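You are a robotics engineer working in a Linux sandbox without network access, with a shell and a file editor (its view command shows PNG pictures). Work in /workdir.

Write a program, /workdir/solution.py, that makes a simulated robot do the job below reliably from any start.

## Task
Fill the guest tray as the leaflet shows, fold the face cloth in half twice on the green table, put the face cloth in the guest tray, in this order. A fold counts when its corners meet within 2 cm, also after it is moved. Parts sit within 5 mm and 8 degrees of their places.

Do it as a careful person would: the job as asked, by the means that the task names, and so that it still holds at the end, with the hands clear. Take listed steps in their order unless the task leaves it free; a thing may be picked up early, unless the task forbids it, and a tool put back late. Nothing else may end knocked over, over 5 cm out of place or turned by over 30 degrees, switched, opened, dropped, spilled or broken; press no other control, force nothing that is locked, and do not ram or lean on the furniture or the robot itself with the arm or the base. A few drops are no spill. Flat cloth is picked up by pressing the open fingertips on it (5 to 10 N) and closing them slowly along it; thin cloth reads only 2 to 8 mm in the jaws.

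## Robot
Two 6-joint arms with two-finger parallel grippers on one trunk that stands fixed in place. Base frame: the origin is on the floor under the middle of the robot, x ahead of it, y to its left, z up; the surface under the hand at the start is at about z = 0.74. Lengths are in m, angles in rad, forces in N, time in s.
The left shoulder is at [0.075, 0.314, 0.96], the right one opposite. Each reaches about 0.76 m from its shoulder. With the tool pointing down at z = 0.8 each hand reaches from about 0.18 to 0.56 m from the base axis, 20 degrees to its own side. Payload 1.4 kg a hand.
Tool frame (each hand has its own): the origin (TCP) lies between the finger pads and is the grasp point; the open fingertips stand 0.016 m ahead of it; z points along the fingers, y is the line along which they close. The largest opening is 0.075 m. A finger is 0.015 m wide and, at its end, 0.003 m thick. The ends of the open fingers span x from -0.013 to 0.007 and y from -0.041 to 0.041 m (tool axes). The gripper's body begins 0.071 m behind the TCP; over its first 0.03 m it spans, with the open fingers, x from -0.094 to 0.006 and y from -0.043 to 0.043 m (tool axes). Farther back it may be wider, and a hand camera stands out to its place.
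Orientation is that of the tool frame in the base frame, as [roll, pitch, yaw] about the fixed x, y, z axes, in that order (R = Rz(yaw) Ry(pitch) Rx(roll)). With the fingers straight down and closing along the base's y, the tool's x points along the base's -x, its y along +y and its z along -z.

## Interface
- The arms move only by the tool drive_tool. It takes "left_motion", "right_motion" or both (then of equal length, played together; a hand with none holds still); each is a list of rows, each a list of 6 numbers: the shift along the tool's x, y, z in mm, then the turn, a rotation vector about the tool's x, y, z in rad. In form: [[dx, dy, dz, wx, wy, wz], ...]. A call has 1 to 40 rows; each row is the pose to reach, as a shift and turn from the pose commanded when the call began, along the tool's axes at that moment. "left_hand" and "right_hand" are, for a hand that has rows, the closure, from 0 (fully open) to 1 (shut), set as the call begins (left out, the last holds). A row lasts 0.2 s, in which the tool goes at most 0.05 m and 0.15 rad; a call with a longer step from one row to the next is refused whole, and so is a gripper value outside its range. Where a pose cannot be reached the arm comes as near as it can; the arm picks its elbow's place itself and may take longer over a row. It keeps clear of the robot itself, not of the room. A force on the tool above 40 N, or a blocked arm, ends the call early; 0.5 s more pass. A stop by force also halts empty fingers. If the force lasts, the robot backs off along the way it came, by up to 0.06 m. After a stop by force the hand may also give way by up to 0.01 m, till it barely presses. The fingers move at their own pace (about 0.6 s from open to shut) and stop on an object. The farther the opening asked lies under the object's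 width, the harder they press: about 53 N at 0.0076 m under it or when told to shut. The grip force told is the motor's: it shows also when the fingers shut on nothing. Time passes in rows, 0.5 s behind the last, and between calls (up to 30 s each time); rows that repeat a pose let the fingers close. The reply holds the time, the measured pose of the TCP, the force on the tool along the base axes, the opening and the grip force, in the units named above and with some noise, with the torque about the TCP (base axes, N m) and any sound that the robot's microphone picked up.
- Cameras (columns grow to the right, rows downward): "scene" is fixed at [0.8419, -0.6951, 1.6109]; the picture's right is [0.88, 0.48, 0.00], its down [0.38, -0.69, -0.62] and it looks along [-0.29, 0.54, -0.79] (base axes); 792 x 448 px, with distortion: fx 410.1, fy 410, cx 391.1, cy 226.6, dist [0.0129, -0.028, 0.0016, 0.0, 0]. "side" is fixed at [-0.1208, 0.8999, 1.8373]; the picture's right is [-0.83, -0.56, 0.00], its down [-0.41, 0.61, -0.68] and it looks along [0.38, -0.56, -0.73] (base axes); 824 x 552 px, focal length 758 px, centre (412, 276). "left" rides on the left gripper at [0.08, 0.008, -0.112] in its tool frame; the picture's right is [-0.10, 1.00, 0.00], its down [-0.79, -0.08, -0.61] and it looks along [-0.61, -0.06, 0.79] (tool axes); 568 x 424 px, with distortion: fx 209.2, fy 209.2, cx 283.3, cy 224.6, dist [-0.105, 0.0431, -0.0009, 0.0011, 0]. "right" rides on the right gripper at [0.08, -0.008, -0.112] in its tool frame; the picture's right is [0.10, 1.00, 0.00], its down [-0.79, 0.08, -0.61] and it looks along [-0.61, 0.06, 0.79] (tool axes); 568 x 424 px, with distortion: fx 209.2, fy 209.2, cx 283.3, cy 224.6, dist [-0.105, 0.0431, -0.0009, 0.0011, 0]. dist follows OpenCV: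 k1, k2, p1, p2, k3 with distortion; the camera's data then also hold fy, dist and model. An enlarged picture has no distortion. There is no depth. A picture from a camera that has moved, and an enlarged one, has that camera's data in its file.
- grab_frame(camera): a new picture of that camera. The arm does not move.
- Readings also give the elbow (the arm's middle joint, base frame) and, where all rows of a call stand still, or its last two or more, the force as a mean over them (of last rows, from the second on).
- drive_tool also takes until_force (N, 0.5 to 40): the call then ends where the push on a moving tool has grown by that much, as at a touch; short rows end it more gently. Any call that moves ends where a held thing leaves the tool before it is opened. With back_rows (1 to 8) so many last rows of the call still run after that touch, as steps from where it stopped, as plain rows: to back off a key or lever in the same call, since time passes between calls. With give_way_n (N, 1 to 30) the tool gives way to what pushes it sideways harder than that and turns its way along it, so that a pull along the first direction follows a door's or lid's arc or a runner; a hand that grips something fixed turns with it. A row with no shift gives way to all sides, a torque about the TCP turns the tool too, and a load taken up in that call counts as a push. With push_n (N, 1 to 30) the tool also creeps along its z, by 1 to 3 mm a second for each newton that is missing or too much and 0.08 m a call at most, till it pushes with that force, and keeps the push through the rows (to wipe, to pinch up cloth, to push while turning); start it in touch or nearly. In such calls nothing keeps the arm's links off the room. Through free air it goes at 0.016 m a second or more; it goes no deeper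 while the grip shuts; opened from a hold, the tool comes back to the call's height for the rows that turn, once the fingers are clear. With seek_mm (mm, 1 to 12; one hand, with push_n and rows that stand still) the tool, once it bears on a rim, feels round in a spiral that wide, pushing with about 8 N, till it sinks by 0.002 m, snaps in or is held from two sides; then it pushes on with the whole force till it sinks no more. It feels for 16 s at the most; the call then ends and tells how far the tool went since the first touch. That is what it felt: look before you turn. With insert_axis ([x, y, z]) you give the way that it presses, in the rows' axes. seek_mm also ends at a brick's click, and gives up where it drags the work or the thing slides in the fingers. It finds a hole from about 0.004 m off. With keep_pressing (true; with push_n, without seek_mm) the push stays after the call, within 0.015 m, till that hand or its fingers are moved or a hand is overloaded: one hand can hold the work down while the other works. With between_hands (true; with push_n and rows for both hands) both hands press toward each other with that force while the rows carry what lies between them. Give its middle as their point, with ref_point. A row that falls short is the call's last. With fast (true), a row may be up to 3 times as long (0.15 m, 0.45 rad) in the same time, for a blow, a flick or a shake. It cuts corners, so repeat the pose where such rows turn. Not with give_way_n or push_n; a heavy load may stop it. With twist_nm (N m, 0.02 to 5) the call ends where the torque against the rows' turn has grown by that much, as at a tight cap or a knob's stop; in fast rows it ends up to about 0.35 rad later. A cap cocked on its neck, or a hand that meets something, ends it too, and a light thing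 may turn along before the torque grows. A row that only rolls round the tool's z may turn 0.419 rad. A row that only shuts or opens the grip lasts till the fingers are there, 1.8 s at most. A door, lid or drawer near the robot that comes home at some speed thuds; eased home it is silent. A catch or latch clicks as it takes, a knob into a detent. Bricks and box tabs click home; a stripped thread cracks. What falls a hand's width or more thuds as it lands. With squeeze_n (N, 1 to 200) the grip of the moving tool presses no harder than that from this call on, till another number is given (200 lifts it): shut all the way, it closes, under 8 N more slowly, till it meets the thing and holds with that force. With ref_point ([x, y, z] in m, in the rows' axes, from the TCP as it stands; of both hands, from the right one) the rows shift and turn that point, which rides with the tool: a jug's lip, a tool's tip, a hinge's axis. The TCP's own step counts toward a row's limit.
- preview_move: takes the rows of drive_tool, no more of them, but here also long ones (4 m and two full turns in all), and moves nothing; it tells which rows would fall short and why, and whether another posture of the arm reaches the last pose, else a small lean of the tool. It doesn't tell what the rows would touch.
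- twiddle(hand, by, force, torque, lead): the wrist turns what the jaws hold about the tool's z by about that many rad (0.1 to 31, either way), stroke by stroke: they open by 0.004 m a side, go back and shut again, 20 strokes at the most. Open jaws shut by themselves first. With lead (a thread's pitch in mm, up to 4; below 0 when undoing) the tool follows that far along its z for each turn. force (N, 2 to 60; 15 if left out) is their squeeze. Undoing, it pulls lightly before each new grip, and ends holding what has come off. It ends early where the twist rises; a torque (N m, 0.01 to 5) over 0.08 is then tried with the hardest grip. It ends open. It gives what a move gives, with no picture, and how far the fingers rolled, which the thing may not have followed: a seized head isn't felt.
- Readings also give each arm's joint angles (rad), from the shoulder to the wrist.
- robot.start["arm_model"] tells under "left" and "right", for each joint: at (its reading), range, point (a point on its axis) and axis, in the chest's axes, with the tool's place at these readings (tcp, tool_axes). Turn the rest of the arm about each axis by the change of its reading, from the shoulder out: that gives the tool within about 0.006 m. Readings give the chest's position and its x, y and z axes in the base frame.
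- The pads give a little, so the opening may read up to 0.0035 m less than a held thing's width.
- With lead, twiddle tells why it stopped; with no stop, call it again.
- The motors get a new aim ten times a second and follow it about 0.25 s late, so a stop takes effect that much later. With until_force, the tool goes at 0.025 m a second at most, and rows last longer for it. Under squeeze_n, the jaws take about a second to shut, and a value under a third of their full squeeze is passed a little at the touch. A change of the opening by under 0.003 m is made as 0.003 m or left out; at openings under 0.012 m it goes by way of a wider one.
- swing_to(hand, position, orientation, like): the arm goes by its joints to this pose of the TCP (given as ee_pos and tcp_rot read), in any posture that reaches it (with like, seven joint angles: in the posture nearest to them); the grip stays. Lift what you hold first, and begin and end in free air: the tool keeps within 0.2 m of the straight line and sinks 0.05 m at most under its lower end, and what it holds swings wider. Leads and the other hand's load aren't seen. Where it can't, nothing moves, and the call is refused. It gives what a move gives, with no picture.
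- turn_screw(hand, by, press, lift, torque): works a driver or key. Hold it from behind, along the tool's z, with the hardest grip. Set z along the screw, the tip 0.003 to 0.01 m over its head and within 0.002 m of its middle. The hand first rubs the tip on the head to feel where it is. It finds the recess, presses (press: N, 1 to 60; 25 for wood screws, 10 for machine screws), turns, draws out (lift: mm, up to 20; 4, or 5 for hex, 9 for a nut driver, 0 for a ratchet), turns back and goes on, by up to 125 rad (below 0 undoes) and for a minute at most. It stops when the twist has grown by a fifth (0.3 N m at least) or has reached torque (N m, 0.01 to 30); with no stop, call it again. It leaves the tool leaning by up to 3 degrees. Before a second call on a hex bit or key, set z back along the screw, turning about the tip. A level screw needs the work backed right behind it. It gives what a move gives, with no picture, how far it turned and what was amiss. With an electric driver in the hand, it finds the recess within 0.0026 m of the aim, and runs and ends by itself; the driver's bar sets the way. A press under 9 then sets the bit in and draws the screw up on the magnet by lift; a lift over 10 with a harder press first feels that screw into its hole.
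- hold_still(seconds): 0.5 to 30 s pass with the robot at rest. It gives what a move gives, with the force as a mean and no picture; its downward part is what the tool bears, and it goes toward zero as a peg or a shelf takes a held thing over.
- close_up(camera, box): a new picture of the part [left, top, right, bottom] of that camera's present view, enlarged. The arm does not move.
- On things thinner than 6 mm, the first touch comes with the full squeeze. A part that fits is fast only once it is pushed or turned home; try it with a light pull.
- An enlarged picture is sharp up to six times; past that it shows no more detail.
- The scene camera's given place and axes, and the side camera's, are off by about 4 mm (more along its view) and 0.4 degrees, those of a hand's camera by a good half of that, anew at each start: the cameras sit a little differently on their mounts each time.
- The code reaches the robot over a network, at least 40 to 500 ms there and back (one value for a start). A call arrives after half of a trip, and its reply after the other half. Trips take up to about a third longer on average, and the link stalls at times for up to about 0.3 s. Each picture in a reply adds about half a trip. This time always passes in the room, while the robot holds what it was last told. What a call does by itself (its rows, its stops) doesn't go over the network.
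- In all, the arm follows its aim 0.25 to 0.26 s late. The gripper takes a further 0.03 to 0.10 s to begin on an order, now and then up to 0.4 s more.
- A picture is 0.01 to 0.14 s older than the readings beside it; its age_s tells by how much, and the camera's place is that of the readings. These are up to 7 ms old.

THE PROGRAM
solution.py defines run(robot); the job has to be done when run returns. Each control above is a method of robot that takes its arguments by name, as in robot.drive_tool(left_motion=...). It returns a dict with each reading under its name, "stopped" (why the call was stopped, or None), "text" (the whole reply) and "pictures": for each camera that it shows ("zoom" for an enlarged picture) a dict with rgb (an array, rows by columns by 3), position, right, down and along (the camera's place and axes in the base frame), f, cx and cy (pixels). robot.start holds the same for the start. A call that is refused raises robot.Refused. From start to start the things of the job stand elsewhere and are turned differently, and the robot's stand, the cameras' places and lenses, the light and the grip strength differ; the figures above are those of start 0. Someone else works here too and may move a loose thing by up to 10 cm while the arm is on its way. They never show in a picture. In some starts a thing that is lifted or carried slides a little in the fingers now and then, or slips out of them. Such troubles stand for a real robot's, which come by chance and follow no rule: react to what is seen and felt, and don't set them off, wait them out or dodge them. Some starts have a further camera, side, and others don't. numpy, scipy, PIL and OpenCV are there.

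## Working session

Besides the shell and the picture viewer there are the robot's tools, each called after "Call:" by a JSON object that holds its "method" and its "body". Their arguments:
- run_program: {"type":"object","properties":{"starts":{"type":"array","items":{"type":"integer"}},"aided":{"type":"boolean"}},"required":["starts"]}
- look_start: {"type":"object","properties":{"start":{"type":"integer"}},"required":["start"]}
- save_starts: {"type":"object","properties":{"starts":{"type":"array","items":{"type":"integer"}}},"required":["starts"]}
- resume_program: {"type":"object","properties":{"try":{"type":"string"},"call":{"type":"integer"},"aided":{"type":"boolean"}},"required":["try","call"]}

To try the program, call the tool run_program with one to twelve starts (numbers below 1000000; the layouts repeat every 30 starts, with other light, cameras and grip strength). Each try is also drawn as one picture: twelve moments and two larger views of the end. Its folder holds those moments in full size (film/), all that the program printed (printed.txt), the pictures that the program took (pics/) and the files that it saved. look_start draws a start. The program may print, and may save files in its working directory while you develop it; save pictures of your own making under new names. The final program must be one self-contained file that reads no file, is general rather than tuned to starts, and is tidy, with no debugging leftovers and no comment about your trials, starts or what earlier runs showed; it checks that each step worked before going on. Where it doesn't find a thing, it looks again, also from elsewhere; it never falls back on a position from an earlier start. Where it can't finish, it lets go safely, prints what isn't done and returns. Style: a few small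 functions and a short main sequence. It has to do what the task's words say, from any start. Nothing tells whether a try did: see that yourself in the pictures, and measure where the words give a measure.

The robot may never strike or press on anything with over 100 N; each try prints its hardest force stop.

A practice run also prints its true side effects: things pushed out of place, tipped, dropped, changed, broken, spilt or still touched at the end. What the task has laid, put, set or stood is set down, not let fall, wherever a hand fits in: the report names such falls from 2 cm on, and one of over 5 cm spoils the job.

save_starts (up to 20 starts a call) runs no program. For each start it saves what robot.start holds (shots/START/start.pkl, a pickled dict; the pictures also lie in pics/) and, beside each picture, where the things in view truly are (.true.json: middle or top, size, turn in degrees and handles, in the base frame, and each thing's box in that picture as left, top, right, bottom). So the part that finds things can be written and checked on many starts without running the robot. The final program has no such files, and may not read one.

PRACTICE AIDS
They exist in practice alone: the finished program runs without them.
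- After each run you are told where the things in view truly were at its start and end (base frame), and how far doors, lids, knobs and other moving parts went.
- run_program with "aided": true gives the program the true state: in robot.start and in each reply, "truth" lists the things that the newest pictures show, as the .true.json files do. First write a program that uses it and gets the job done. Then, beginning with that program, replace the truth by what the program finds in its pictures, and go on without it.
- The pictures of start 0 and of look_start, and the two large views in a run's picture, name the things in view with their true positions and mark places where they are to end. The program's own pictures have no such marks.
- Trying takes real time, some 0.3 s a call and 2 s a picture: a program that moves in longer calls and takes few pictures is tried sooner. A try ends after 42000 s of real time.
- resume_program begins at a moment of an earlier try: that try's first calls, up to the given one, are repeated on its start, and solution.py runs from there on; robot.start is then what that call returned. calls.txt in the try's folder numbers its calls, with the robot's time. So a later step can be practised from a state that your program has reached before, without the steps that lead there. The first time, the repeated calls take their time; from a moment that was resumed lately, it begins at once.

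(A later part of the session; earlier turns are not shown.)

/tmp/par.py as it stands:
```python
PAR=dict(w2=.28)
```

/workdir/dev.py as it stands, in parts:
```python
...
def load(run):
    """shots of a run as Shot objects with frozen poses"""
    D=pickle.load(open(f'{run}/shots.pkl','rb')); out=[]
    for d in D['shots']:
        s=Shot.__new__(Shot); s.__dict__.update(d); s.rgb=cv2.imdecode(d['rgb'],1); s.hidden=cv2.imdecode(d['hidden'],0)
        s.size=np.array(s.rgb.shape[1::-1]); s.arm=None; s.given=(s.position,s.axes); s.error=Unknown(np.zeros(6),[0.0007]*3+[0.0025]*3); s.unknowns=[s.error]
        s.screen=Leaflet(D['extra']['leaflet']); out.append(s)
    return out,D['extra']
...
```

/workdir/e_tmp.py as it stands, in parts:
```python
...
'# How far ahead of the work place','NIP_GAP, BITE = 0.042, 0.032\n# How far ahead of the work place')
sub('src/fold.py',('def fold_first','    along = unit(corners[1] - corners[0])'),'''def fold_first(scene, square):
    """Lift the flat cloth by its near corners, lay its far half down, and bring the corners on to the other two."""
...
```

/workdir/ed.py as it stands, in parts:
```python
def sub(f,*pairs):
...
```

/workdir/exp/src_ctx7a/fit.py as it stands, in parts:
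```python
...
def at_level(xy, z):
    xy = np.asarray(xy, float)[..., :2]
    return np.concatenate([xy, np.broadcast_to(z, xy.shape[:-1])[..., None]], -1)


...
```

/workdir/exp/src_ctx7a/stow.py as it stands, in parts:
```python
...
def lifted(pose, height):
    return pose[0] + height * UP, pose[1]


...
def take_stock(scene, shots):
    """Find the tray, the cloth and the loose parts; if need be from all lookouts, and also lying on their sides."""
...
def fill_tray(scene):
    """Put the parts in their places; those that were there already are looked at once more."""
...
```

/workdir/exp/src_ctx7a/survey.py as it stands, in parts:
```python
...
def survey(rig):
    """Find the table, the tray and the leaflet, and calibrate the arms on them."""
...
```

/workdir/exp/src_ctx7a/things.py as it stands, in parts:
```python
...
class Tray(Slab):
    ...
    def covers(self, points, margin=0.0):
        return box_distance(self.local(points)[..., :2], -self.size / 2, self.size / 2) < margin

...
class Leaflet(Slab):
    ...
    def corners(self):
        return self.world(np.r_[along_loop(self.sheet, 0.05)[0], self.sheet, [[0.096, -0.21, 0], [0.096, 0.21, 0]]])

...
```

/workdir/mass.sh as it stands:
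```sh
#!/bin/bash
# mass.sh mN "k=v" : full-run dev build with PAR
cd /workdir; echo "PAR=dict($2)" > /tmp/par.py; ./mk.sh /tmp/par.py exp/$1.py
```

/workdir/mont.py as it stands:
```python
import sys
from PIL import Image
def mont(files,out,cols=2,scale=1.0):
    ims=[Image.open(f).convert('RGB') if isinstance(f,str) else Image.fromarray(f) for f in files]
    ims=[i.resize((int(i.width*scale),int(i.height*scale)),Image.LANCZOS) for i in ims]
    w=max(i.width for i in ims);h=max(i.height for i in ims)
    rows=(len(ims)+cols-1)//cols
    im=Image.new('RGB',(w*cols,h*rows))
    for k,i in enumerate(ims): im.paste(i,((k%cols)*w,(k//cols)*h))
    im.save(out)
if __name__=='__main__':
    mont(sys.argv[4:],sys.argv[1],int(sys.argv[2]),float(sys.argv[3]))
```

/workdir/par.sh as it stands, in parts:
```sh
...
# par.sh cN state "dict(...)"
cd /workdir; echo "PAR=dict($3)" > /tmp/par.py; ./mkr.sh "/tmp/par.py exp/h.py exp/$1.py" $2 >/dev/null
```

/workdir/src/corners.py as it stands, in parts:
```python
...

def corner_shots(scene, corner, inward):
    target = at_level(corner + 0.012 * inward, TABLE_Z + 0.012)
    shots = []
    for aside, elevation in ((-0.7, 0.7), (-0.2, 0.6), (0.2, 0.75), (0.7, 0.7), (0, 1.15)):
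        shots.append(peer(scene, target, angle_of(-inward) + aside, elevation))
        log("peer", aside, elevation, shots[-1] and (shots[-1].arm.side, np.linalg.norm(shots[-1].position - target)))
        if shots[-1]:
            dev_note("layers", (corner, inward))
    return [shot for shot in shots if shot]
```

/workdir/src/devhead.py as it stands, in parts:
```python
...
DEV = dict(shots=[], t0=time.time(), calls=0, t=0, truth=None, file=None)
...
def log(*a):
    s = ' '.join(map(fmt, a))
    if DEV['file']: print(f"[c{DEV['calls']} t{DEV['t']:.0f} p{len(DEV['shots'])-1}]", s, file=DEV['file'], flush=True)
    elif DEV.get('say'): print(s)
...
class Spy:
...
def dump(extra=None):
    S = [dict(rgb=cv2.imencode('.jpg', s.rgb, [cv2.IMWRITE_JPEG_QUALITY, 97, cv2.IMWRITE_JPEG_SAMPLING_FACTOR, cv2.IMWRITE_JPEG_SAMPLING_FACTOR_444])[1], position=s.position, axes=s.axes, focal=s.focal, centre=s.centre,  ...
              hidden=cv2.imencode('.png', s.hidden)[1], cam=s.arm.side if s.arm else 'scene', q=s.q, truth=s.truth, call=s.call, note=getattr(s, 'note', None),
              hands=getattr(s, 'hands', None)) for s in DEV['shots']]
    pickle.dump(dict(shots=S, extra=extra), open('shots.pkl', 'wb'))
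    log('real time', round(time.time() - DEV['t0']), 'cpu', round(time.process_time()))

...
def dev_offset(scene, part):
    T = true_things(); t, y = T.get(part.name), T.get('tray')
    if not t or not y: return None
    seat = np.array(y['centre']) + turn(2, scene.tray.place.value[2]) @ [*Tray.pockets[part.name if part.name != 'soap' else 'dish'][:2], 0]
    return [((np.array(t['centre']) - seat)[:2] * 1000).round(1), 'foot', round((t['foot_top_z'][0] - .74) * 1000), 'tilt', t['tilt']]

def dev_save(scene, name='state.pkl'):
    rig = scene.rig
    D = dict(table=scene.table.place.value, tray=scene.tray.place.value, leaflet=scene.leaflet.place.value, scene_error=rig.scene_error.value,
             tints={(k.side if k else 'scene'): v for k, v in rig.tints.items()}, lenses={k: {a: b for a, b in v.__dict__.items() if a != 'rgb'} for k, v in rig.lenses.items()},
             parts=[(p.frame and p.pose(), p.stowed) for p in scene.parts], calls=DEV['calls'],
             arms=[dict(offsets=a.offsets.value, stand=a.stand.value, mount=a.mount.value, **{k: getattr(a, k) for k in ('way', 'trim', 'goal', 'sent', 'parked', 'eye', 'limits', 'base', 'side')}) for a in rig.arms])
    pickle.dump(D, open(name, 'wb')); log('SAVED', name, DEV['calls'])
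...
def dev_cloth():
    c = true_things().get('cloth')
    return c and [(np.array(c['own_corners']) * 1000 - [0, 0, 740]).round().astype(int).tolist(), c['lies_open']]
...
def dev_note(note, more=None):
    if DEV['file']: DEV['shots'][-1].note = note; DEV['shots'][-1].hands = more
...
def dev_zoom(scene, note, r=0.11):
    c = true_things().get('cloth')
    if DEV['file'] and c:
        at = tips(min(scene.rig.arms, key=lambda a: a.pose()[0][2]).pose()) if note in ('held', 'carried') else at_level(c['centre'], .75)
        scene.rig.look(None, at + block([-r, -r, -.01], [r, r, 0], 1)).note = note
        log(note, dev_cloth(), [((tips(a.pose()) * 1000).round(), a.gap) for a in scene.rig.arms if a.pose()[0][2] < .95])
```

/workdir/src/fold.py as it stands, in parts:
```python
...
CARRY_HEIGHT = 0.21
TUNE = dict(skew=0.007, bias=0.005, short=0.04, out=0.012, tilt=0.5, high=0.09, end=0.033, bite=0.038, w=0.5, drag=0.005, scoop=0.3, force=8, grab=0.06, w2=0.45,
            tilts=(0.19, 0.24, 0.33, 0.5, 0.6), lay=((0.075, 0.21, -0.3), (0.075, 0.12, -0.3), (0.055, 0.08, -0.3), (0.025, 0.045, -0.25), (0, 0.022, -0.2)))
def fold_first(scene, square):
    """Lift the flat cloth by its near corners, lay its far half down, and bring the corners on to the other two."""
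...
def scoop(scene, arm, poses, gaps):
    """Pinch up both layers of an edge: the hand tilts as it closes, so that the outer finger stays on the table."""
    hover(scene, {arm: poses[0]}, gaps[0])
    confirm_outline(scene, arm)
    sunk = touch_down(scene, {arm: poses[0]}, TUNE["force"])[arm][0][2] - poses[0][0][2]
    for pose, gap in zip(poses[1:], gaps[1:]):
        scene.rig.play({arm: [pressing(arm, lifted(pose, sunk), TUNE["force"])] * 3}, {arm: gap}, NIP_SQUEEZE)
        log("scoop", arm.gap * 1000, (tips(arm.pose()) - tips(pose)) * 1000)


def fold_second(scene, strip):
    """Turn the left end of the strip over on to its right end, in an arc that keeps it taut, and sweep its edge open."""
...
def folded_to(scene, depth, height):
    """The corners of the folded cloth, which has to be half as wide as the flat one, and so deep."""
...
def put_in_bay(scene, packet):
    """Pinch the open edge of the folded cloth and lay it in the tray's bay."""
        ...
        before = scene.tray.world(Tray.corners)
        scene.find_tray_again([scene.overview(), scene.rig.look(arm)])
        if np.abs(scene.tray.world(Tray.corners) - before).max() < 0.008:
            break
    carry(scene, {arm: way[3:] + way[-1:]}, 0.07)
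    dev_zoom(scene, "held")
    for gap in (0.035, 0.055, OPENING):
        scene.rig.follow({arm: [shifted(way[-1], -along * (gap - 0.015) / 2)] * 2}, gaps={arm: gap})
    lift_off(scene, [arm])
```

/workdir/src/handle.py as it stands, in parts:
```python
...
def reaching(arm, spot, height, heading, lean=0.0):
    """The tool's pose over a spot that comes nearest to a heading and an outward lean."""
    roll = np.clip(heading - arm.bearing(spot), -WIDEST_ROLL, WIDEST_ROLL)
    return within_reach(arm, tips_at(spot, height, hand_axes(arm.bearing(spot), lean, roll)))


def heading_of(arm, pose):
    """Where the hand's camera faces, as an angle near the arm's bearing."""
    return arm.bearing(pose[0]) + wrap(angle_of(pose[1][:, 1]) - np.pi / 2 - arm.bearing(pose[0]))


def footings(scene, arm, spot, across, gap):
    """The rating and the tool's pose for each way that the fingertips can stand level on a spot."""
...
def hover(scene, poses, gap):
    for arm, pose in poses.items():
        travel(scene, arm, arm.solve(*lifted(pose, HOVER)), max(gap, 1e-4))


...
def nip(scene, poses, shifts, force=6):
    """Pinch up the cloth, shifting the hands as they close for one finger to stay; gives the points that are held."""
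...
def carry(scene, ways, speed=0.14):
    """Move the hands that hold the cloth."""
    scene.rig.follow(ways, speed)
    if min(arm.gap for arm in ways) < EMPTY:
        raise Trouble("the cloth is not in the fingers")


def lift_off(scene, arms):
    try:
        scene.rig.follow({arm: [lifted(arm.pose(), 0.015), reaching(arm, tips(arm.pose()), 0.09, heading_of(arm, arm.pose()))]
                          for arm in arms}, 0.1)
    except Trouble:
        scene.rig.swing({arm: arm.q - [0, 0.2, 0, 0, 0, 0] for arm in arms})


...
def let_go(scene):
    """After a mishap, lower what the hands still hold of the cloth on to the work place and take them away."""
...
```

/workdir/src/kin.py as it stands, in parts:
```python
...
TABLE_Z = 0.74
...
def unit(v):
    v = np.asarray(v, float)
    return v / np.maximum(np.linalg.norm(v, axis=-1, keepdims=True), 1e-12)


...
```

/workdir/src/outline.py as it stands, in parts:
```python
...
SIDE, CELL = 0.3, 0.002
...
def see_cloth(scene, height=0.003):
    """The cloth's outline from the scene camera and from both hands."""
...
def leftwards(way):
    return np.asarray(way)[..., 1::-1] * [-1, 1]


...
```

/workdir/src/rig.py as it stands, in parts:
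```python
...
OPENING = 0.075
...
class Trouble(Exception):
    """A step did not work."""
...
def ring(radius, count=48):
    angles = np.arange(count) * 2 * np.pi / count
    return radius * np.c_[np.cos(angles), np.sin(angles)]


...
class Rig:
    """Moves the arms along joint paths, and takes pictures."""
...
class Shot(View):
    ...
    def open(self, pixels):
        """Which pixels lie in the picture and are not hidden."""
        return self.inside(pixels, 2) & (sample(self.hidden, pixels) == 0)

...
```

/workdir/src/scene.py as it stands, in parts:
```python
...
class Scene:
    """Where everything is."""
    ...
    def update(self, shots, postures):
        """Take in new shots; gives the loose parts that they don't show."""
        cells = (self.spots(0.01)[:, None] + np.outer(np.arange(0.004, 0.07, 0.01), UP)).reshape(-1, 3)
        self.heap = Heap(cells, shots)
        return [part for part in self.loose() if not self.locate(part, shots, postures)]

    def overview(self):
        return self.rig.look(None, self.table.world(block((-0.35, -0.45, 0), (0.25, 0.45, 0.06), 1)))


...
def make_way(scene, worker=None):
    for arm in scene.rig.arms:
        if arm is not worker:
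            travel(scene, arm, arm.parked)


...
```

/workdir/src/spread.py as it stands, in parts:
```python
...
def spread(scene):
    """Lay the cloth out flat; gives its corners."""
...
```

```bash
cd /workdir && sed -n '/^class Tray/,/^class Leaflet/p' src/things.py && sed -n '/^def ease/,/^def plan_pick/p' src/stow.py && cat exp/d7.py exp/h.py mkr.sh && sed -n '/^def fill_tray/,$p' src/stow.py
```

```text
class Tray(Slab):
    size, height, deck, floor, bay = np.array([0.216, 0.32]), 0.026, 0.018, 0.006, (0.0, -0.052)
    pockets = {"dish": (-0.06, 0.1, 0.029), "pot": (0.02, 0.124, 0.021),
               "candle": (0.074, 0.082, 0.0185), "balm": (0.008, 0.068, 0.009)}
    corners = np.concatenate([at_level(oblong(*size), 0.0), at_level(oblong(*size), height - 0.0004)])

    def __init__(self, place, filled=()):
        super().__init__(place)
        self.filled = filled

    def covers(self, points, margin=0.0):
        return box_distance(self.local(points)[..., :2], -self.size / 2, self.size / 2) < margin

    def rim(self, name):
        x, y, radius = self.pockets[name]
        return at_level(ring(radius) + [x, y], self.deck)

    def outlines(self, eye):
        def sunk(inner, outer):
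            return is_wood(outer) * ramp(outer[..., 2] - inner[..., 2], 0.03, 0.2) * ramp(inner[..., 0], 0.14, 0.24)
        return [(*silhouette(self.corners, eye, 0.006), lambda inner, outer: is_wood(inner) * is_table(outer)),
                *[(*along_loop(self.rim(name), 0.003), sunk) for name in self.pockets if name not in self.filled]]

    def clearance(self, points):
        """Distance to the rim and to the deck with the pockets."""
        p = self.local(points)
        x, y = self.size / 2
        mirrored = np.concatenate([np.abs(p[..., :2]), p[..., 2:]], -1)
        return np.minimum.reduce([box_distance(mirrored, (x - 0.008, -y, -1), (x, y, self.height)),
                                  box_distance(mirrored, (-x, y - 0.008, -1), (x, y, self.height)),
                                  box_distance(p, (-x, 0.048, -1), (x, y, self.deck))])


class Leaflet(Slab):
def ease(arm, pose, margin=0.03):
    """How comfortably an arm reaches a pose and the air above it (0 at best), or None."""
    postures = [arm.solve(*lifted(pose, height), margin) for height in (-0.005, HOVER)]
    if any(q is None for q in postures):
        return None
    spare = np.minimum(postures - arm.limits[:, 0], arm.limits[:, 1] - postures).min(0)
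    return -np.sum(ramp(spare, np.array([0.2, 0.2, 0.6, 0.2, 0.3, 0.3]), 0) ** 2) - 0.02 * postures[0][5] ** 2


def crowding(scene, arm, pose, part, gap, leeway=0.0):
    """How close a hand comes to other things on its way down to a pose; infinite if it meets them."""
    room = np.min([scene.room(arm, arm.solve(*lifted(pose, height)), gap, part)[:, :3] for height in (0.006, 0.03, HOVER)], 0)
    room[0, 2] -= 0.006
    return np.sum(ramp(room, 0.015, 0) ** 2) if room.min() > -leeway else np.inf


def best_approach(scene, arm, part, hold, origin, gap, posture=np.eye(3)):
    """The rating and the tool's pose of the best heading for a hold on a part at origin."""
    turns = [posture @ turn(2, angle) for angle in np.radians(np.arange(0, 360, 10))]
    poses = [(origin + axes @ hold[0], axes @ hold[1]) for axes in turns]
    rated = sorted([(e, pose) for pose in poses if (e := ease(arm, pose)) is not None], key=first, reverse=True)
    best = -np.inf, None
    for rating, pose in rated:
        if rating > best[0]:
            best = max(best, (rating - crowding(scene, arm, pose, part, gap), pose), key=first)
    return best


def release_point(scene, part):
    """The lowest that a part's foot goes into its seat with the fingertips still over the rim."""
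    seat, depth = scene.seat(part)
    return seat + max(depth + 0.009 - part.grip, 0) * UP


def seating(scene, arm, part, hold):
    """The best approach to the part's seat; only a fairly upright hand sees into it."""
    if not -0.35 < np.arctan2(hold[1][0, 2], -hold[1][2, 2]) < 0.6:
        return -np.inf, None
    return best_approach(scene, arm, part, hold, release_point(scene, part), jaws(part, 0.005))


def seatings(scene, part):
    """The rating of each arm and lean that can seat the part."""
    ratings = {(arm, lean): seating(scene, arm, part, hold_at(part, lean))[0] - 4 * (lean - 0.05) ** 2
               for arm in scene.rig.arms for lean in LEANS}
    return {key: rating for key, rating in ratings.items() if rating > -np.inf}


def plan_pick(scene, part):
def main(scene,rig,L,R):
    TUNE.update(PAR)
    Q=quadrangle(see_cloth(scene,.012))
    if PAR.get('views'): corner_shots(scene,Q[0],unit(Q[2]-Q[0])); make_way(scene)
    put_in_bay(scene,Q); make_way(scene); dev_zoom(scene,'LAID',.14)
    if PAR.get('views'):
        o=see_cloth(scene,.018); Q=quadrangle(o); log('inbay',side_lengths(Q),shortfalls(o,Q)); c=nearest(Q,own().mean(0)[:2]); corner_shots(scene,c,unit(Q.mean(0)-c))
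def tc(): return true_things().get('cloth')
def own(): return np.array(tc()['own_corners'])
def snap(scene,note,around=None):
    s=scene.rig.look(None,around if around is not None else block((.25,-.05,.74),(.65,.45,1.1),1)); s.note=note
    log(note,dev_cloth(),[(tips(a.pose()).round(3),a.gap) for a in scene.rig.arms]); return s
def zoom(scene,note,r=.2):
    return snap(scene,note,at_level(tc()['centre'],.75)+block([-r*.8,-r*.8,0],[r*.8,r*.8,.01],1))
def run(robot):
    scene=dev_resume(robot)
    try: main(scene,scene.rig,*scene.rig.arms)
    except Exception:
        log(traceback.format_exc()); print(traceback.format_exc()[-200:])
    finally:
        dump(dict(table=scene.table.place.value,tray=scene.tray.place.value,leaflet=scene.leaflet.place.value))
#!/bin/bash
# mkr.sh exp/file.py state1.pkl ... : dev build for resuming; picks the state whose joint goal matches the start
cd /workdir; X=$1; shift
python3 - "$@" > /tmp/states.py <<'P'
import sys,base64
print("STATES =", [base64.b64encode(open(f,'rb').read()) for f in sys.argv[1:]])
print('''
def dev_resume(robot):
    import base64
    Ds=[pickle.loads(base64.b64decode(s)) for s in STATES]
    pos=np.array(robot.start['pictures']['scene']['position']) if 'scene' in robot.start.get('pictures',{}) else None
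    def miss(D):
        m=sum(np.abs(np.delete(robot.start[d['side']+'_joint angles'],2)-d['goal']).sum() for d in D['arms'])
        return m+(100*np.linalg.norm(pos-D['lenses']['scene']['position']) if pos is not None else 0)
    D=min(Ds,key=miss)
    scene=dev_load(Spy(robot),D); log('resumed',[round(miss(D),3) for D in Ds],list(robot.start.get('pictures',{})))
    return scene
''')
P
./mk.sh /tmp/states.py $X
def fill_tray(scene):
    """Put the parts in their places; those that were there already are looked at once more."""
    for part in scene.parts:
        if part.stowed and part.name != "dish":
            ratings = seatings(scene, part)
            arm, lean = max(ratings, key=ratings.get)
            make_way(scene, arm)
            travel(scene, arm, arm.solve(*lifted(seating(scene, arm, part, hold_at(part, lean))[1], HOVER)), OPENING)
            part.stowed = is_seated(scene, arm, part)
        if not part.stowed:
            stow(scene, part)
    make_way(scene)
```

```bash
cd /workdir && cat dev.py | head -70; python3 - <<'E'
import pickle
D=pickle.load(open('runs/057_start7/shots.pkl','rb'))
t=[x for x in D['shots'][-1]['truth'] if 'cloth' in x['name']]
print(t)
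E
cat vw.py vw2.py
```

```text
import pickle,glob,json,sys,time
for f in open('/workdir/src/ORDER').read().split(): exec(compile(open(f'/workdir/src/{f}.py').read(),f'/workdir/src/{f}.py','exec'))
exec(open('/workdir/src/devhead.py').read())
sys.path.insert(0,'/workdir')
from mont import mont
np.set_printoptions(precision=4,suppress=True,linewidth=200)
def joints(o,side): return np.delete(np.array(o[side+'_joint angles']),2)
def truth(s):
    T={}
    for k in (s%30,s%30+30):
      for f in glob.glob(f'/workdir/shots/{k}/pics/*.true.json'):
        for t in json.load(open(f))['things']:
            n=t['name'].split()[-1]
            if 'cheese' in t['name']: continue
            if n=='tray' and 'top' in t: n='bay'
            T[{'tube':'balm'}.get(n,n)]=dict(t,c=np.array(t.get('centre',t.get('top'))))
    return T
class FakeRobot:
    class Refused(Exception): pass
    def __init__(s,k): s.start=pickle.load(open(f'/workdir/shots/{k}/start.pkl','rb'))
    def swing_to(s,**k): return s.start
    def grab_frame(s,camera): return s.start
    def close_up(s,camera,box): return dict(pictures=dict(zoom=s.start['pictures'][camera]))
def load(run):
    """shots of a run as Shot objects with frozen poses"""
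    D=pickle.load(open(f'{run}/shots.pkl','rb')); out=[]
    for d in D['shots']:
        s=Shot.__new__(Shot); s.__dict__.update(d); s.rgb=cv2.imdecode(d['rgb'],1); s.hidden=cv2.imdecode(d['hidden'],0)
        s.size=np.array(s.rgb.shape[1::-1]); s.arm=None; s.given=(s.position,s.axes); s.error=Unknown(np.zeros(6),[0.0007]*3+[0.0025]*3); s.unknowns=[s.error]
        s.screen=Leaflet(D['extra']['leaflet']); out.append(s)
    return out,D['extra']
def ready(s):
    s.smooth=cv2.GaussianBlur(s.rgb.astype(np.float32),(0,0),0.8); return s
def dots(im,shot,P,col,r=0):
    for u in shot.project(P).reshape(-1,2):
        if shot.inside(u): cv2.circle(im,(int(round(u[0])),int(round(u[1]))),r,col,-1)
def overlay(shot,bodies,hid=True):
    im=shot.rgb.copy()
    if hid: im[cv2.morphologyEx(shot.hidden,cv2.MORPH_GRADIENT,np.ones((2,2)))>0]=(255,0,255)
    for b in bodies:
        o,R=b.pose()
        if hasattr(b,'outlines'):
            for P,_,_ in b.outlines((shot.position-o)@R): dots(im,shot,P@R.T+o,(0,255,255))
        else: dots(im,shot,b.corners(),(0,0,255),2)
    return im
def show(p,u,Z=300):
    m=Match(u,p,3); r=.04*u.scale(p.middle()); c=u.project(p.middle()); k=Z/2/r
    im=cv2.warpAffine(u.rgb,np.array([[k,0,Z/2-k*c[0]],[0,k,Z/2-k*c[1]]]),(Z,Z),flags=cv2.INTER_CUBIC)
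    for Q,_,_ in p.outlines(p.local(u.position)):
        for v in (u.project(p.world(Q))-c)*k+Z/2: cv2.circle(im,tuple(v.round().astype(int)),1,(255,0,255),-1)
    for v in (m.pixels-c)*k+Z/2: cv2.circle(im,tuple(v.round().astype(int)),1,(0,255,255),-1)
    return im
def sheet(ims,name='v/s.png',cols=6):
    ims=list(ims); ims+=[ims[0]*0]*(-len(ims)%cols)
    cv2.imwrite(name,np.vstack([np.hstack(ims[i:i+cols]) for i in range(0,len(ims),cols)])[:,:,::-1])

def true_scene(s):
    rig=Rig(FakeRobot(s)); T=truth(s)
    for a in rig.arms: a.parked=a.goal=a.q=parking_posture(rig,a); a.parked_bulk=a.bulk(a.parked)
    T.setdefault('leaflet',dict(c=T['table']['c']+[.23,-.1,0],yaw=-90))
    yaw=lambda n:np.radians(T[n]['yaw'])
    sc=Scene(rig,Table([*T['table']['c'][:2],0]),Tray([*T['tray']['c'][:2],yaw('tray')]),Leaflet([*T['leaflet']['c'][:2],(yaw('leaflet')+np.pi/4)%(np.pi/2)-np.pi/4])); rig.screen=sc.leaflet
    for p in sc.parts: p.put(at_level(T[p.name]['c'],TABLE_Z),np.eye(3))
    h=sc.heap=Heap.__new__(Heap); C=np.array(T['cloth']['corners']+T['cloth']['own_corners'])[:,:2].astype(np.float32); H=cv2.convexHull(C)
    h.cells=np.array([[*g[:2],z] for g in sc.spots(.01) for d in [cv2.pointPolygonTest(H,tuple(g[:2]),True)+.015] if d>0 for z in np.arange(.744,min(T['cloth']['top_z'],.76+d),.01)]); h.tree=cKDTree(h.cells)
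    return sc
[{'name': 'face cloth', 'centre': [0.465, -0.204, 0.758], 'corners': [[0.557, -0.237, 0.765], [0.497, -0.111, 0.749], [0.366, -0.175, 0.751], [0.436, -0.299, 0.759]], 'top_z': 0.785, 'own_corners': [[0.428, -0.291, 0.749], [0.446, -0.295, 0.751], [0.436, -0.299, 0.759], [0.453, -0.29, 0.765]], 'lies_open': 0.26}]
exec(open('/workdir/dev.py').read())
run,cols,W=sys.argv[1],int(sys.argv[2]),int(sys.argv[3]); S,X=load('runs/'+run)
keys=sys.argv[4:]; ims=[]
for i,s in enumerate(S):
    if not keys or str(i) in keys or s.note in keys:
        im=cv2.resize(s.rgb,(W,int(W*.62)),interpolation=cv2.INTER_AREA); cv2.putText(im,f'{i} {s.note}',(4,14),0,.45,(255,255,255)); ims.append(im)
sheet(ims,cols=cols)
exec(open('/workdir/dev.py').read())
cols,W=int(sys.argv[1]),int(sys.argv[2]); keys=sys.argv[3].split(','); ims=[]
for run in sys.argv[4:]:
    S,X=load('runs/'+(run if '_' in run else run+'_start0'))
    for i,s in enumerate(S):
        if str(i) in keys or s.note in keys:
            im=cv2.resize(s.rgb,(W,int(W*.62)),interpolation=cv2.INTER_AREA); cv2.putText(im,f'{run} {i} {s.note}',(4,14),0,.45,(255,255,255)); ims.append(im)
sheet(ims,cols=cols)
```

```bash
cd /workdir && cat >> src/fold.py <<'E'


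def take_from_bay(scene):
    """Bring the cloth from the bay back to the work place, high over the parts."""
    arm, middle = scene.rig.right, scene.outline.mean(0)
    options = [option for across in ring(1, 8)[:4] for option in footings(scene, arm, middle, across, OPENING)]
    if not options:
        raise Trouble("the cloth is out of reach")
    pose = lifted(max(options, key=first)[1], Tray.floor + 0.008)
    make_way(scene, arm)
    hover(scene, {arm: pose}, OPENING)
    nip(scene, {arm: pose}, {arm: np.zeros(2)}, 14)
    carry(scene, {arm: [reaching(arm, middle, height, heading_of(arm, pose)) for height in (0.1, 0.25, 0.38)]})
    dev_zoom(scene, "carried", 0.2)
    let_go(scene)
E
python3 - <<'E'
from ed import sub
sub('src/fold.py','TUNE = dict(skew=0.007, bias=0.005, short=0.04, out=0.012, tilt=0.5, high=0.09, end=0.033, bite=0.038, w=0.5,','TUNE = dict(skew=0.009, bias=0.005, short=0.04, out=0.012, tilt=0.6, high=0.09, end=0.033, bite=0.038, w=0.58,',
'''    lift_off(scene, [arm])


def take_from_bay''','''    lift_off(scene, [arm])
    log("bay", along, scene.tray.place.value)
    return unit(leftwards(along) - along)


def take_from_bay''',
'''    hover(scene, {arm: poses[0]}, gaps[0])
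''','''    make_way(scene, arm)
    hover(scene, {arm: poses[0]}, gaps[0])
''')
sub('src/corners.py','def corner_shots(scene, corner, inward):','def corner_shots(scene, corner, inward, note):','dev_note("layers", (corner, inward))','dev_note(note, (corner, inward))')
E
grep -n "^def ring" -A4 src/*.py
cat > exp/cyc.py <<'E'
def peek(scene,Q,i,note):
    corner_shots(scene,Q[i],unit(unit(Q[i-1]-Q[i])+unit(Q[i-3]-Q[i])),note)
def from_packet(scene,k):
    Q=folded_to(scene,SIDE/2,.012); peek(scene,Q,0,'C2')
    way=put_in_bay(scene,Q); make_way(scene); dev_zoom(scene,'LAID',.14); dev_save(scene,f'bay{k}.pkl')
    Q=folded_to(scene,SIDE/2,.018); peek(scene,Q,int((Q@way).argmax()),'C3')
def cycle(scene,k):
    Q=spread(scene); log('FLAT',dev_cloth()); dev_save(scene,f'flat{k}.pkl')
    fold_first(scene,Q); make_way(scene); dev_zoom(scene,'FOLD1',.16); dev_save(scene,f'strip{k}.pkl')
    Q=folded_to(scene,SIDE,.006); peek(scene,Q,0,'C0'); peek(scene,Q,3,'C1')
    fold_second(scene,Q); make_way(scene); dev_zoom(scene,'FOLD2'); dev_save(scene,f'packet{k}.pkl')
    from_packet(scene,k)
def clear_bay(scene):
    for _ in range(3):
        if not scene.tray.covers(at_level(see_cloth(scene,.012).mean(0),TABLE_Z)): return
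        take_from_bay(scene); log('TAKEN',dev_cloth(),[dev_offset(scene,p) for p in scene.parts[2:]])
def guarded(scene,f,*a):
    try: f(scene,*a); return True
    except Trouble as t:
        log('TROUBLE',t); let_go(scene)
E
cat > exp/m1.py <<'E'
def run(robot):
    rig=Rig(Spy(robot)); rng=np.random.default_rng(int(abs(rig.lenses['scene'].position[0])*1e5)+PAR.get('seed',0)); scene=None
    try:
        table,tray,leaflet,shots=survey(rig)
        scene=Scene(rig,table,tray,leaflet)
        for s in shots: s.screen=leaflet
        take_stock(scene,[scene.overview(),shots[2],shots[4],shots[9],shots[11],shots[17]])
        fill_tray(scene); dev_save(scene); TUNE.update(PAR.get('fix',{}))
        for k in range(PAR['n']):
            if time.time()-DEV['t0']>PAR['limit']*60: break
            for name,v in PAR['vary'].items(): TUNE[name]=v[rng.integers(len(v))]
            log('TUNE',{n:TUNE[n] for n in PAR['vary']},round(time.time()-DEV['t0']))
            if k: guarded(scene,clear_bay)
            guarded(scene,cycle,k)
        make_way(scene); fill_tray(scene)
    except Exception:
        log(traceback.format_exc()); print(traceback.format_exc()[-200:])
    finally:
        dump(scene and dict(table=scene.table.place.value,tray=scene.tray.place.value,leaflet=scene.leaflet.place.value))
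E
cat > exp/d8.py <<'E'
def main(scene,rig,L,R):
    guarded(scene,from_packet,0); guarded(scene,clear_bay); guarded(scene,cycle,1)
E
sed -i 's#./mk.sh /tmp/par.py exp/$1.py#./mk.sh /tmp/par.py exp/cyc.py exp/$1.py#' mass.sh; sed -i 's#/tmp/par.py exp/h.py#/tmp/par.py exp/h.py exp/cyc.py#' par.sh
./par.sh d8 runs/050_start7/packet2.pkl ""
```

```text
src/edge0.py:22:def ring(radius, count=48):
src/edge0.py-23-    a = np.arange(count) * 2 * np.pi / count
src/edge0.py-24-    return radius * np.c_[np.cos(a), np.sin(a)]
src/edge0.py-25-
src/edge0.py-26-def oblong(x, y):
--
src/rig.py:27:def ring(radius, count=48):
src/rig.py-28-    angles = np.arange(count) * 2 * np.pi / count
src/rig.py-29-    return radius * np.c_[np.cos(angles), np.sin(angles)]
src/rig.py-30-
src/rig.py-31-
```

Call:
{"method": "resume_program", "body": {"try": "050_start7", "call": 615, "aided": true}}

```text
start 7: the program ran to its end; ended at 1849 s after 294 calls; force stops 0; side effects: none; picture: runs/058_start7/film.png
truly, at the start (base frame, m): guest tray middle [0.494, -0.202, 0.753], turned -70.0 degrees; round soap dish middle [0.515, 0.358, 0.751], turned 13.0 degrees; round honey soap middle [0.33, 0.288, 0.754], turned -59.0 degrees; hand salve pot middle [0.596, 0.236, 0.761], turned 71.0 degrees; votive candle middle [0.444, 0.223, 0.765], turned 167.0 degrees; lip balm tube middle [0.38, 0.367, 0.773], turned -87.0 degrees; face cloth middle [0.545, 0.084, 0.763], its own corners [[0.569, 0.08, 0.743], [0.575, -0.022, 0.749], [0.522, 0.102, 0.8], [0.602, 0.194, 0.743]], 23% lying open; green table top [0.61, 0.05, 0.74], turned -90.0 degrees; guest tray top [0.445, -0.22, 0.746], turned -70.0 degrees
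truly, at the end (base frame, m): guest tray middle [0.494, -0.202, 0.753], turned -70.0 degrees; round soap dish middle [0.569, -0.111, 0.757], turned -57.0 degrees; round honey soap middle [0.569, -0.113, 0.766], turned -127.0 degrees; hand salve pot middle [0.618, -0.178, 0.767], turned -48.0 degrees; votive candle middle [0.596, -0.242, 0.771], turned -35.0 degrees; lip balm tube middle [0.562, -0.187, 0.779], turned 64.0 degrees; face cloth middle [0.386, 0.066, 0.753], its own corners [[0.319, 0.006, 0.743], [0.335, -0.016, 0.76], [0.321, -0.024, 0.749], [0.318, 0.0, 0.749]], 27% lying open; green table top [0.61, 0.05, 0.74], turned -90.0 degrees; guest tray top [0.445, -0.22, 0.746], turned -70.0 degrees; guest tray leaflet middle [0.811, 0.074, 0.873], turned -94.0 degrees
```

```bash
cd /workdir && grep -E "peer|TROUBLE|LAID|TAKEN|FLAT|FOLD|Error|STOPPED|folded|open |real time" runs/058_start7/log.txt | cut -c1-170
```

```text
[c621 t1272 p2] folded [[0.3001, -0.0267], [0.4457, -0.0108], [0.4329, 0.133], [0.2894, 0.1286]] [0.1464, 0.1444, 0.1435, 0.1556] [0.0063, 0.0061, 0.0047, 0.0037]
[c623 t1278 p3] peer -0.7 0.7 [right, 0.1325]
[c625 t1281 p4] peer -0.2 0.6 [right, 0.1323]
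[c627 t1284 p5] peer 0.2 0.75 [right, 0.1311]
[c629 t1286 p6] peer 0.7 0.7 [right, 0.1324]
[c631 t1289 p7] peer 0 1.15 [right, 0.1824]
[c653 t1324 p14] LAID [[[409, -301, 9], [431, -308, 9], [413, -310, 16], [429, -303, 25]], 0.26] []
[c659 t1332 p17] folded [[0.416, -0.3229], [0.5435, -0.2541], [0.484, -0.115], [0.3493, -0.1764]] [0.1449, 0.1513, 0.148, 0.161] [0.0076, 0.0152, 0.0091, 0.0029]
[c661 t1337 p18] peer -0.7 0.7 [right, 0.1336]
[c663 t1340 p19] peer -0.2 0.6 [right, 0.1317]
[c665 t1342 p20] peer 0.2 0.75 [right, 0.1342]
[c667 t1345 p21] peer 0.7 0.7 [right, 0.1328]
[c669 t1348 p22] peer 0 1.15 [right, 0.1325]
[c688 t1392 p26] TAKEN [[[401, 149, 3], [428, 148, 3], [410, 129, 3], [433, 90, 4]], 0.18] [[[0.6, 0.4], foot, 6, tilt, 0], [[-0.4, 1.5], foot, 6, tilt, 0], [[1.4, -0.8],
[c701 t1413 p32] open 0.1401 [0.1317, 0.0982, 0.1347, 0.102] [0.0105, 0.0021, 0.0025, 0.0062]
[c717 t1450 p35] open 0.2628 [0.1543, 0.1485, 0.1449, 0.1837] [0.0236, 0.0055, 0.0011, 0.0147]
[c733 t1484 p38] open 0.404 [0.1746, 0.2985, 0.1279, 0.2617] [0.001, 0.0666, 0.0143, 0.0124]
[c749 t1519 p41] open 0.375 [0.136, 0.201, 0.2005, 0.3092] [0.0456, 0.0011, 0.0279, 0.016]
[c765 t1558 p44] open 0.4558 [0.1842, 0.3366, 0.1197, 0.3488] [0.0675, 0.0514, 0.0113, 0.0285]
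[c781 t1593 p47] open 0.2872 [0.1703, 0.2662, 0.0604, 0.2628] [0.0269, 0.0069, 0.0037, 0.0204]
[c797 t1628 p50] open 0.3485 [0.107, 0.286, 0.1289, 0.2926] [0.009, 0.0034, 0.0336, 0.004]
[c817 t1677 p53] open 0.947 [0.294, 0.2945, 0.2929, 0.2884] [0.0092, 0.0048, 0.0061, 0.0041]
[c817 t1677 p53] FLAT [[[578, -4, 3], [573, 293, 7], [285, 288, 3], [286, 4, 10]], 0.99]
[c839 t1726 p58] FOLD1 [[[316, 13, 5], [325, 304, 4], [306, 295, 8], [318, 11, 21]], 0.52] []
[c845 t1734 p61] folded [[0.3131, 0.0072], [0.458, 0.0056], [0.4484, 0.3009], [0.3014, 0.3017]] [0.1449, 0.2955, 0.147, 0.2947] [0.0078, 0.0036, 0.0011, 0.012]
[c847 t1739 p62] peer -0.7 0.7 [right, 0.1326]
[c849 t1743 p63] peer -0.2 0.6 [right, 0.1339]
[c851 t1746 p64] peer 0.2 0.75 [right, 0.1329]
[c853 t1749 p65] peer 0.7 0.7 [right, 0.1325]
[c855 t1752 p66] peer 0 1.15 [right, 0.132]
[c858 t1761 p67] peer -0.7 0.7 [left, 0.1817]
[c860 t1764 p68] peer -0.2 0.6 [left, 0.1814]
[c862 t1766 p69] peer 0.2 0.75 [left, 0.1321]
[c864 t1770 p70] peer 0.7 0.7 [left, 0.1311]
[c866 t1774 p71] peer 0 1.15 [left, 0.1297]
[c881 t1803 p74] FOLD2 [[[314, 18, 4], [333, -4, 22], [322, -13, 9], [314, 13, 10]], 0.27] []
[c887 t1811 p77] folded [[0.3131, -0.0099], [0.4588, -0.0025], [0.4551, 0.1492], [0.3083, 0.144]] [0.146, 0.1518, 0.1469, 0.154] [0.0089, 0.0101, 0.0031, 0.0057]
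[c889 t1816 p78] peer -0.7 0.7 [right, 0.1334]
[c891 t1819 p79] peer -0.2 0.6 [right, 0.1346]
[c893 t1823 p80] peer 0.2 0.75 [right, 0.132]
[c895 t1825 p81] peer 0.7 0.7 [right, 0.1325]
[c897 t1828 p82] peer 0 1.15 [right, 0.1826]
[c905 t1842 p83] STOPPED stopped in row 4 (right hand): the held thing left the tool; the commanded pose is now the measured one []
[c906 t1843 p83] TROUBLE the move was cut short
[c909 t1849 p83] real time 995 cpu 22
```

```bash
cd /workdir && grep -A16 "c897 " runs/058_start7/log.txt | cut -c1-220; grep -B14 "c653 " runs/058_start7/log.txt | cut -c1-200 | head -16; python3 vw.py 058_start7 5 300 C0 C1 C2 C3
```

```text
[c897 t1828 p82] peer 0 1.15 [right, 0.1826]
[c897 t1828 p82] grab -1 0.05
[c900 t1836 p83] miss [2.2924, 0.8805, -0.1267]
[c902 t1838 p83] pressed [[[378.008, 16.5708, 7.9173], [-2.2076, -1.4028, 0.1018], [-1.6, 0.0, 9.1]]]
[c903 t1840 p83] scoop 59.2 [-1.9505, -7.9841, 1.9102]
[c904 t1841 p83] scoop 40.9 [-1.8013, -11.5505, 1.0995]
[c905 t1842 p83]   >> stopped in row 4 (right hand): the held thing left the tool; the commanded pose is now the measured one
[c905 t1842 p83] STOPPED stopped in row 4 (right hand): the held thing left the tool; the commanded pose is now the measured one []
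[c906 t1843 p83] TROUBLE the move was cut short
[c909 t1849 p83] real time 995 cpu 22
[c629 t1286 p6] peer 0.7 0.7 [right, 0.1324]
[c631 t1289 p7] peer 0 1.15 [right, 0.1824]
[c631 t1289 p7] grab -1 0.05
[c634 t1296 p8] miss [-0.2953, -0.1743, -0.0085]
[c636 t1299 p8] pressed [[[363.821, 3.5717, 7.5792], [-1.3236, -1.3763, 1.4729], [-1.2, 1.5, 8.8]]]
[c637 t1300 p8] scoop 56.5 [-0.8316, -9.4765, 0.8091]
[c638 t1301 p8] scoop 41.2 [-0.5247, -12.9797, 1.1458]
[c639 t1303 p8] scoop 27.5 [0.3005, -17.6181, 0.7185]
[c640 t1304 p8] scoop 17.4 [2.466, -13.7492, -0.7641]
[c641 t1304 p9] held [[[320, -19, 7], [329, -19, 5], [317, -23, 22], [330, -1, 66]], 0.22] [[[364.0, 19.0, 746.0], 0.0174]]
[c643 t1310 p10] carried [[[381, -209, 207], [392, -207, 206], [376, -210, 222], [381, -191, 259]], 0.09] []
[c645 t1310 p12] tray 0.6508 [0.491, -0.2034, 5.0564]
[c647 t1315 p13] held [[[418, -279, 33], [426, -276, 29], [412, -279, 47], [413, -248, 82]], 0.21] [[[451.0, -236.0, 766.0], 0.0139]]
[c651 t1320 p13] bay [-0.3413, 0.94] [0.491, -0.2034, 5.0564]
[c653 t1324 p14] LAID [[[409, -301, 9], [431, -308, 9], [413, -310, 16], [429, -303, 25]], 0.26] []
[c653 t1324 p14] SAVED bay0.pkl 653
```

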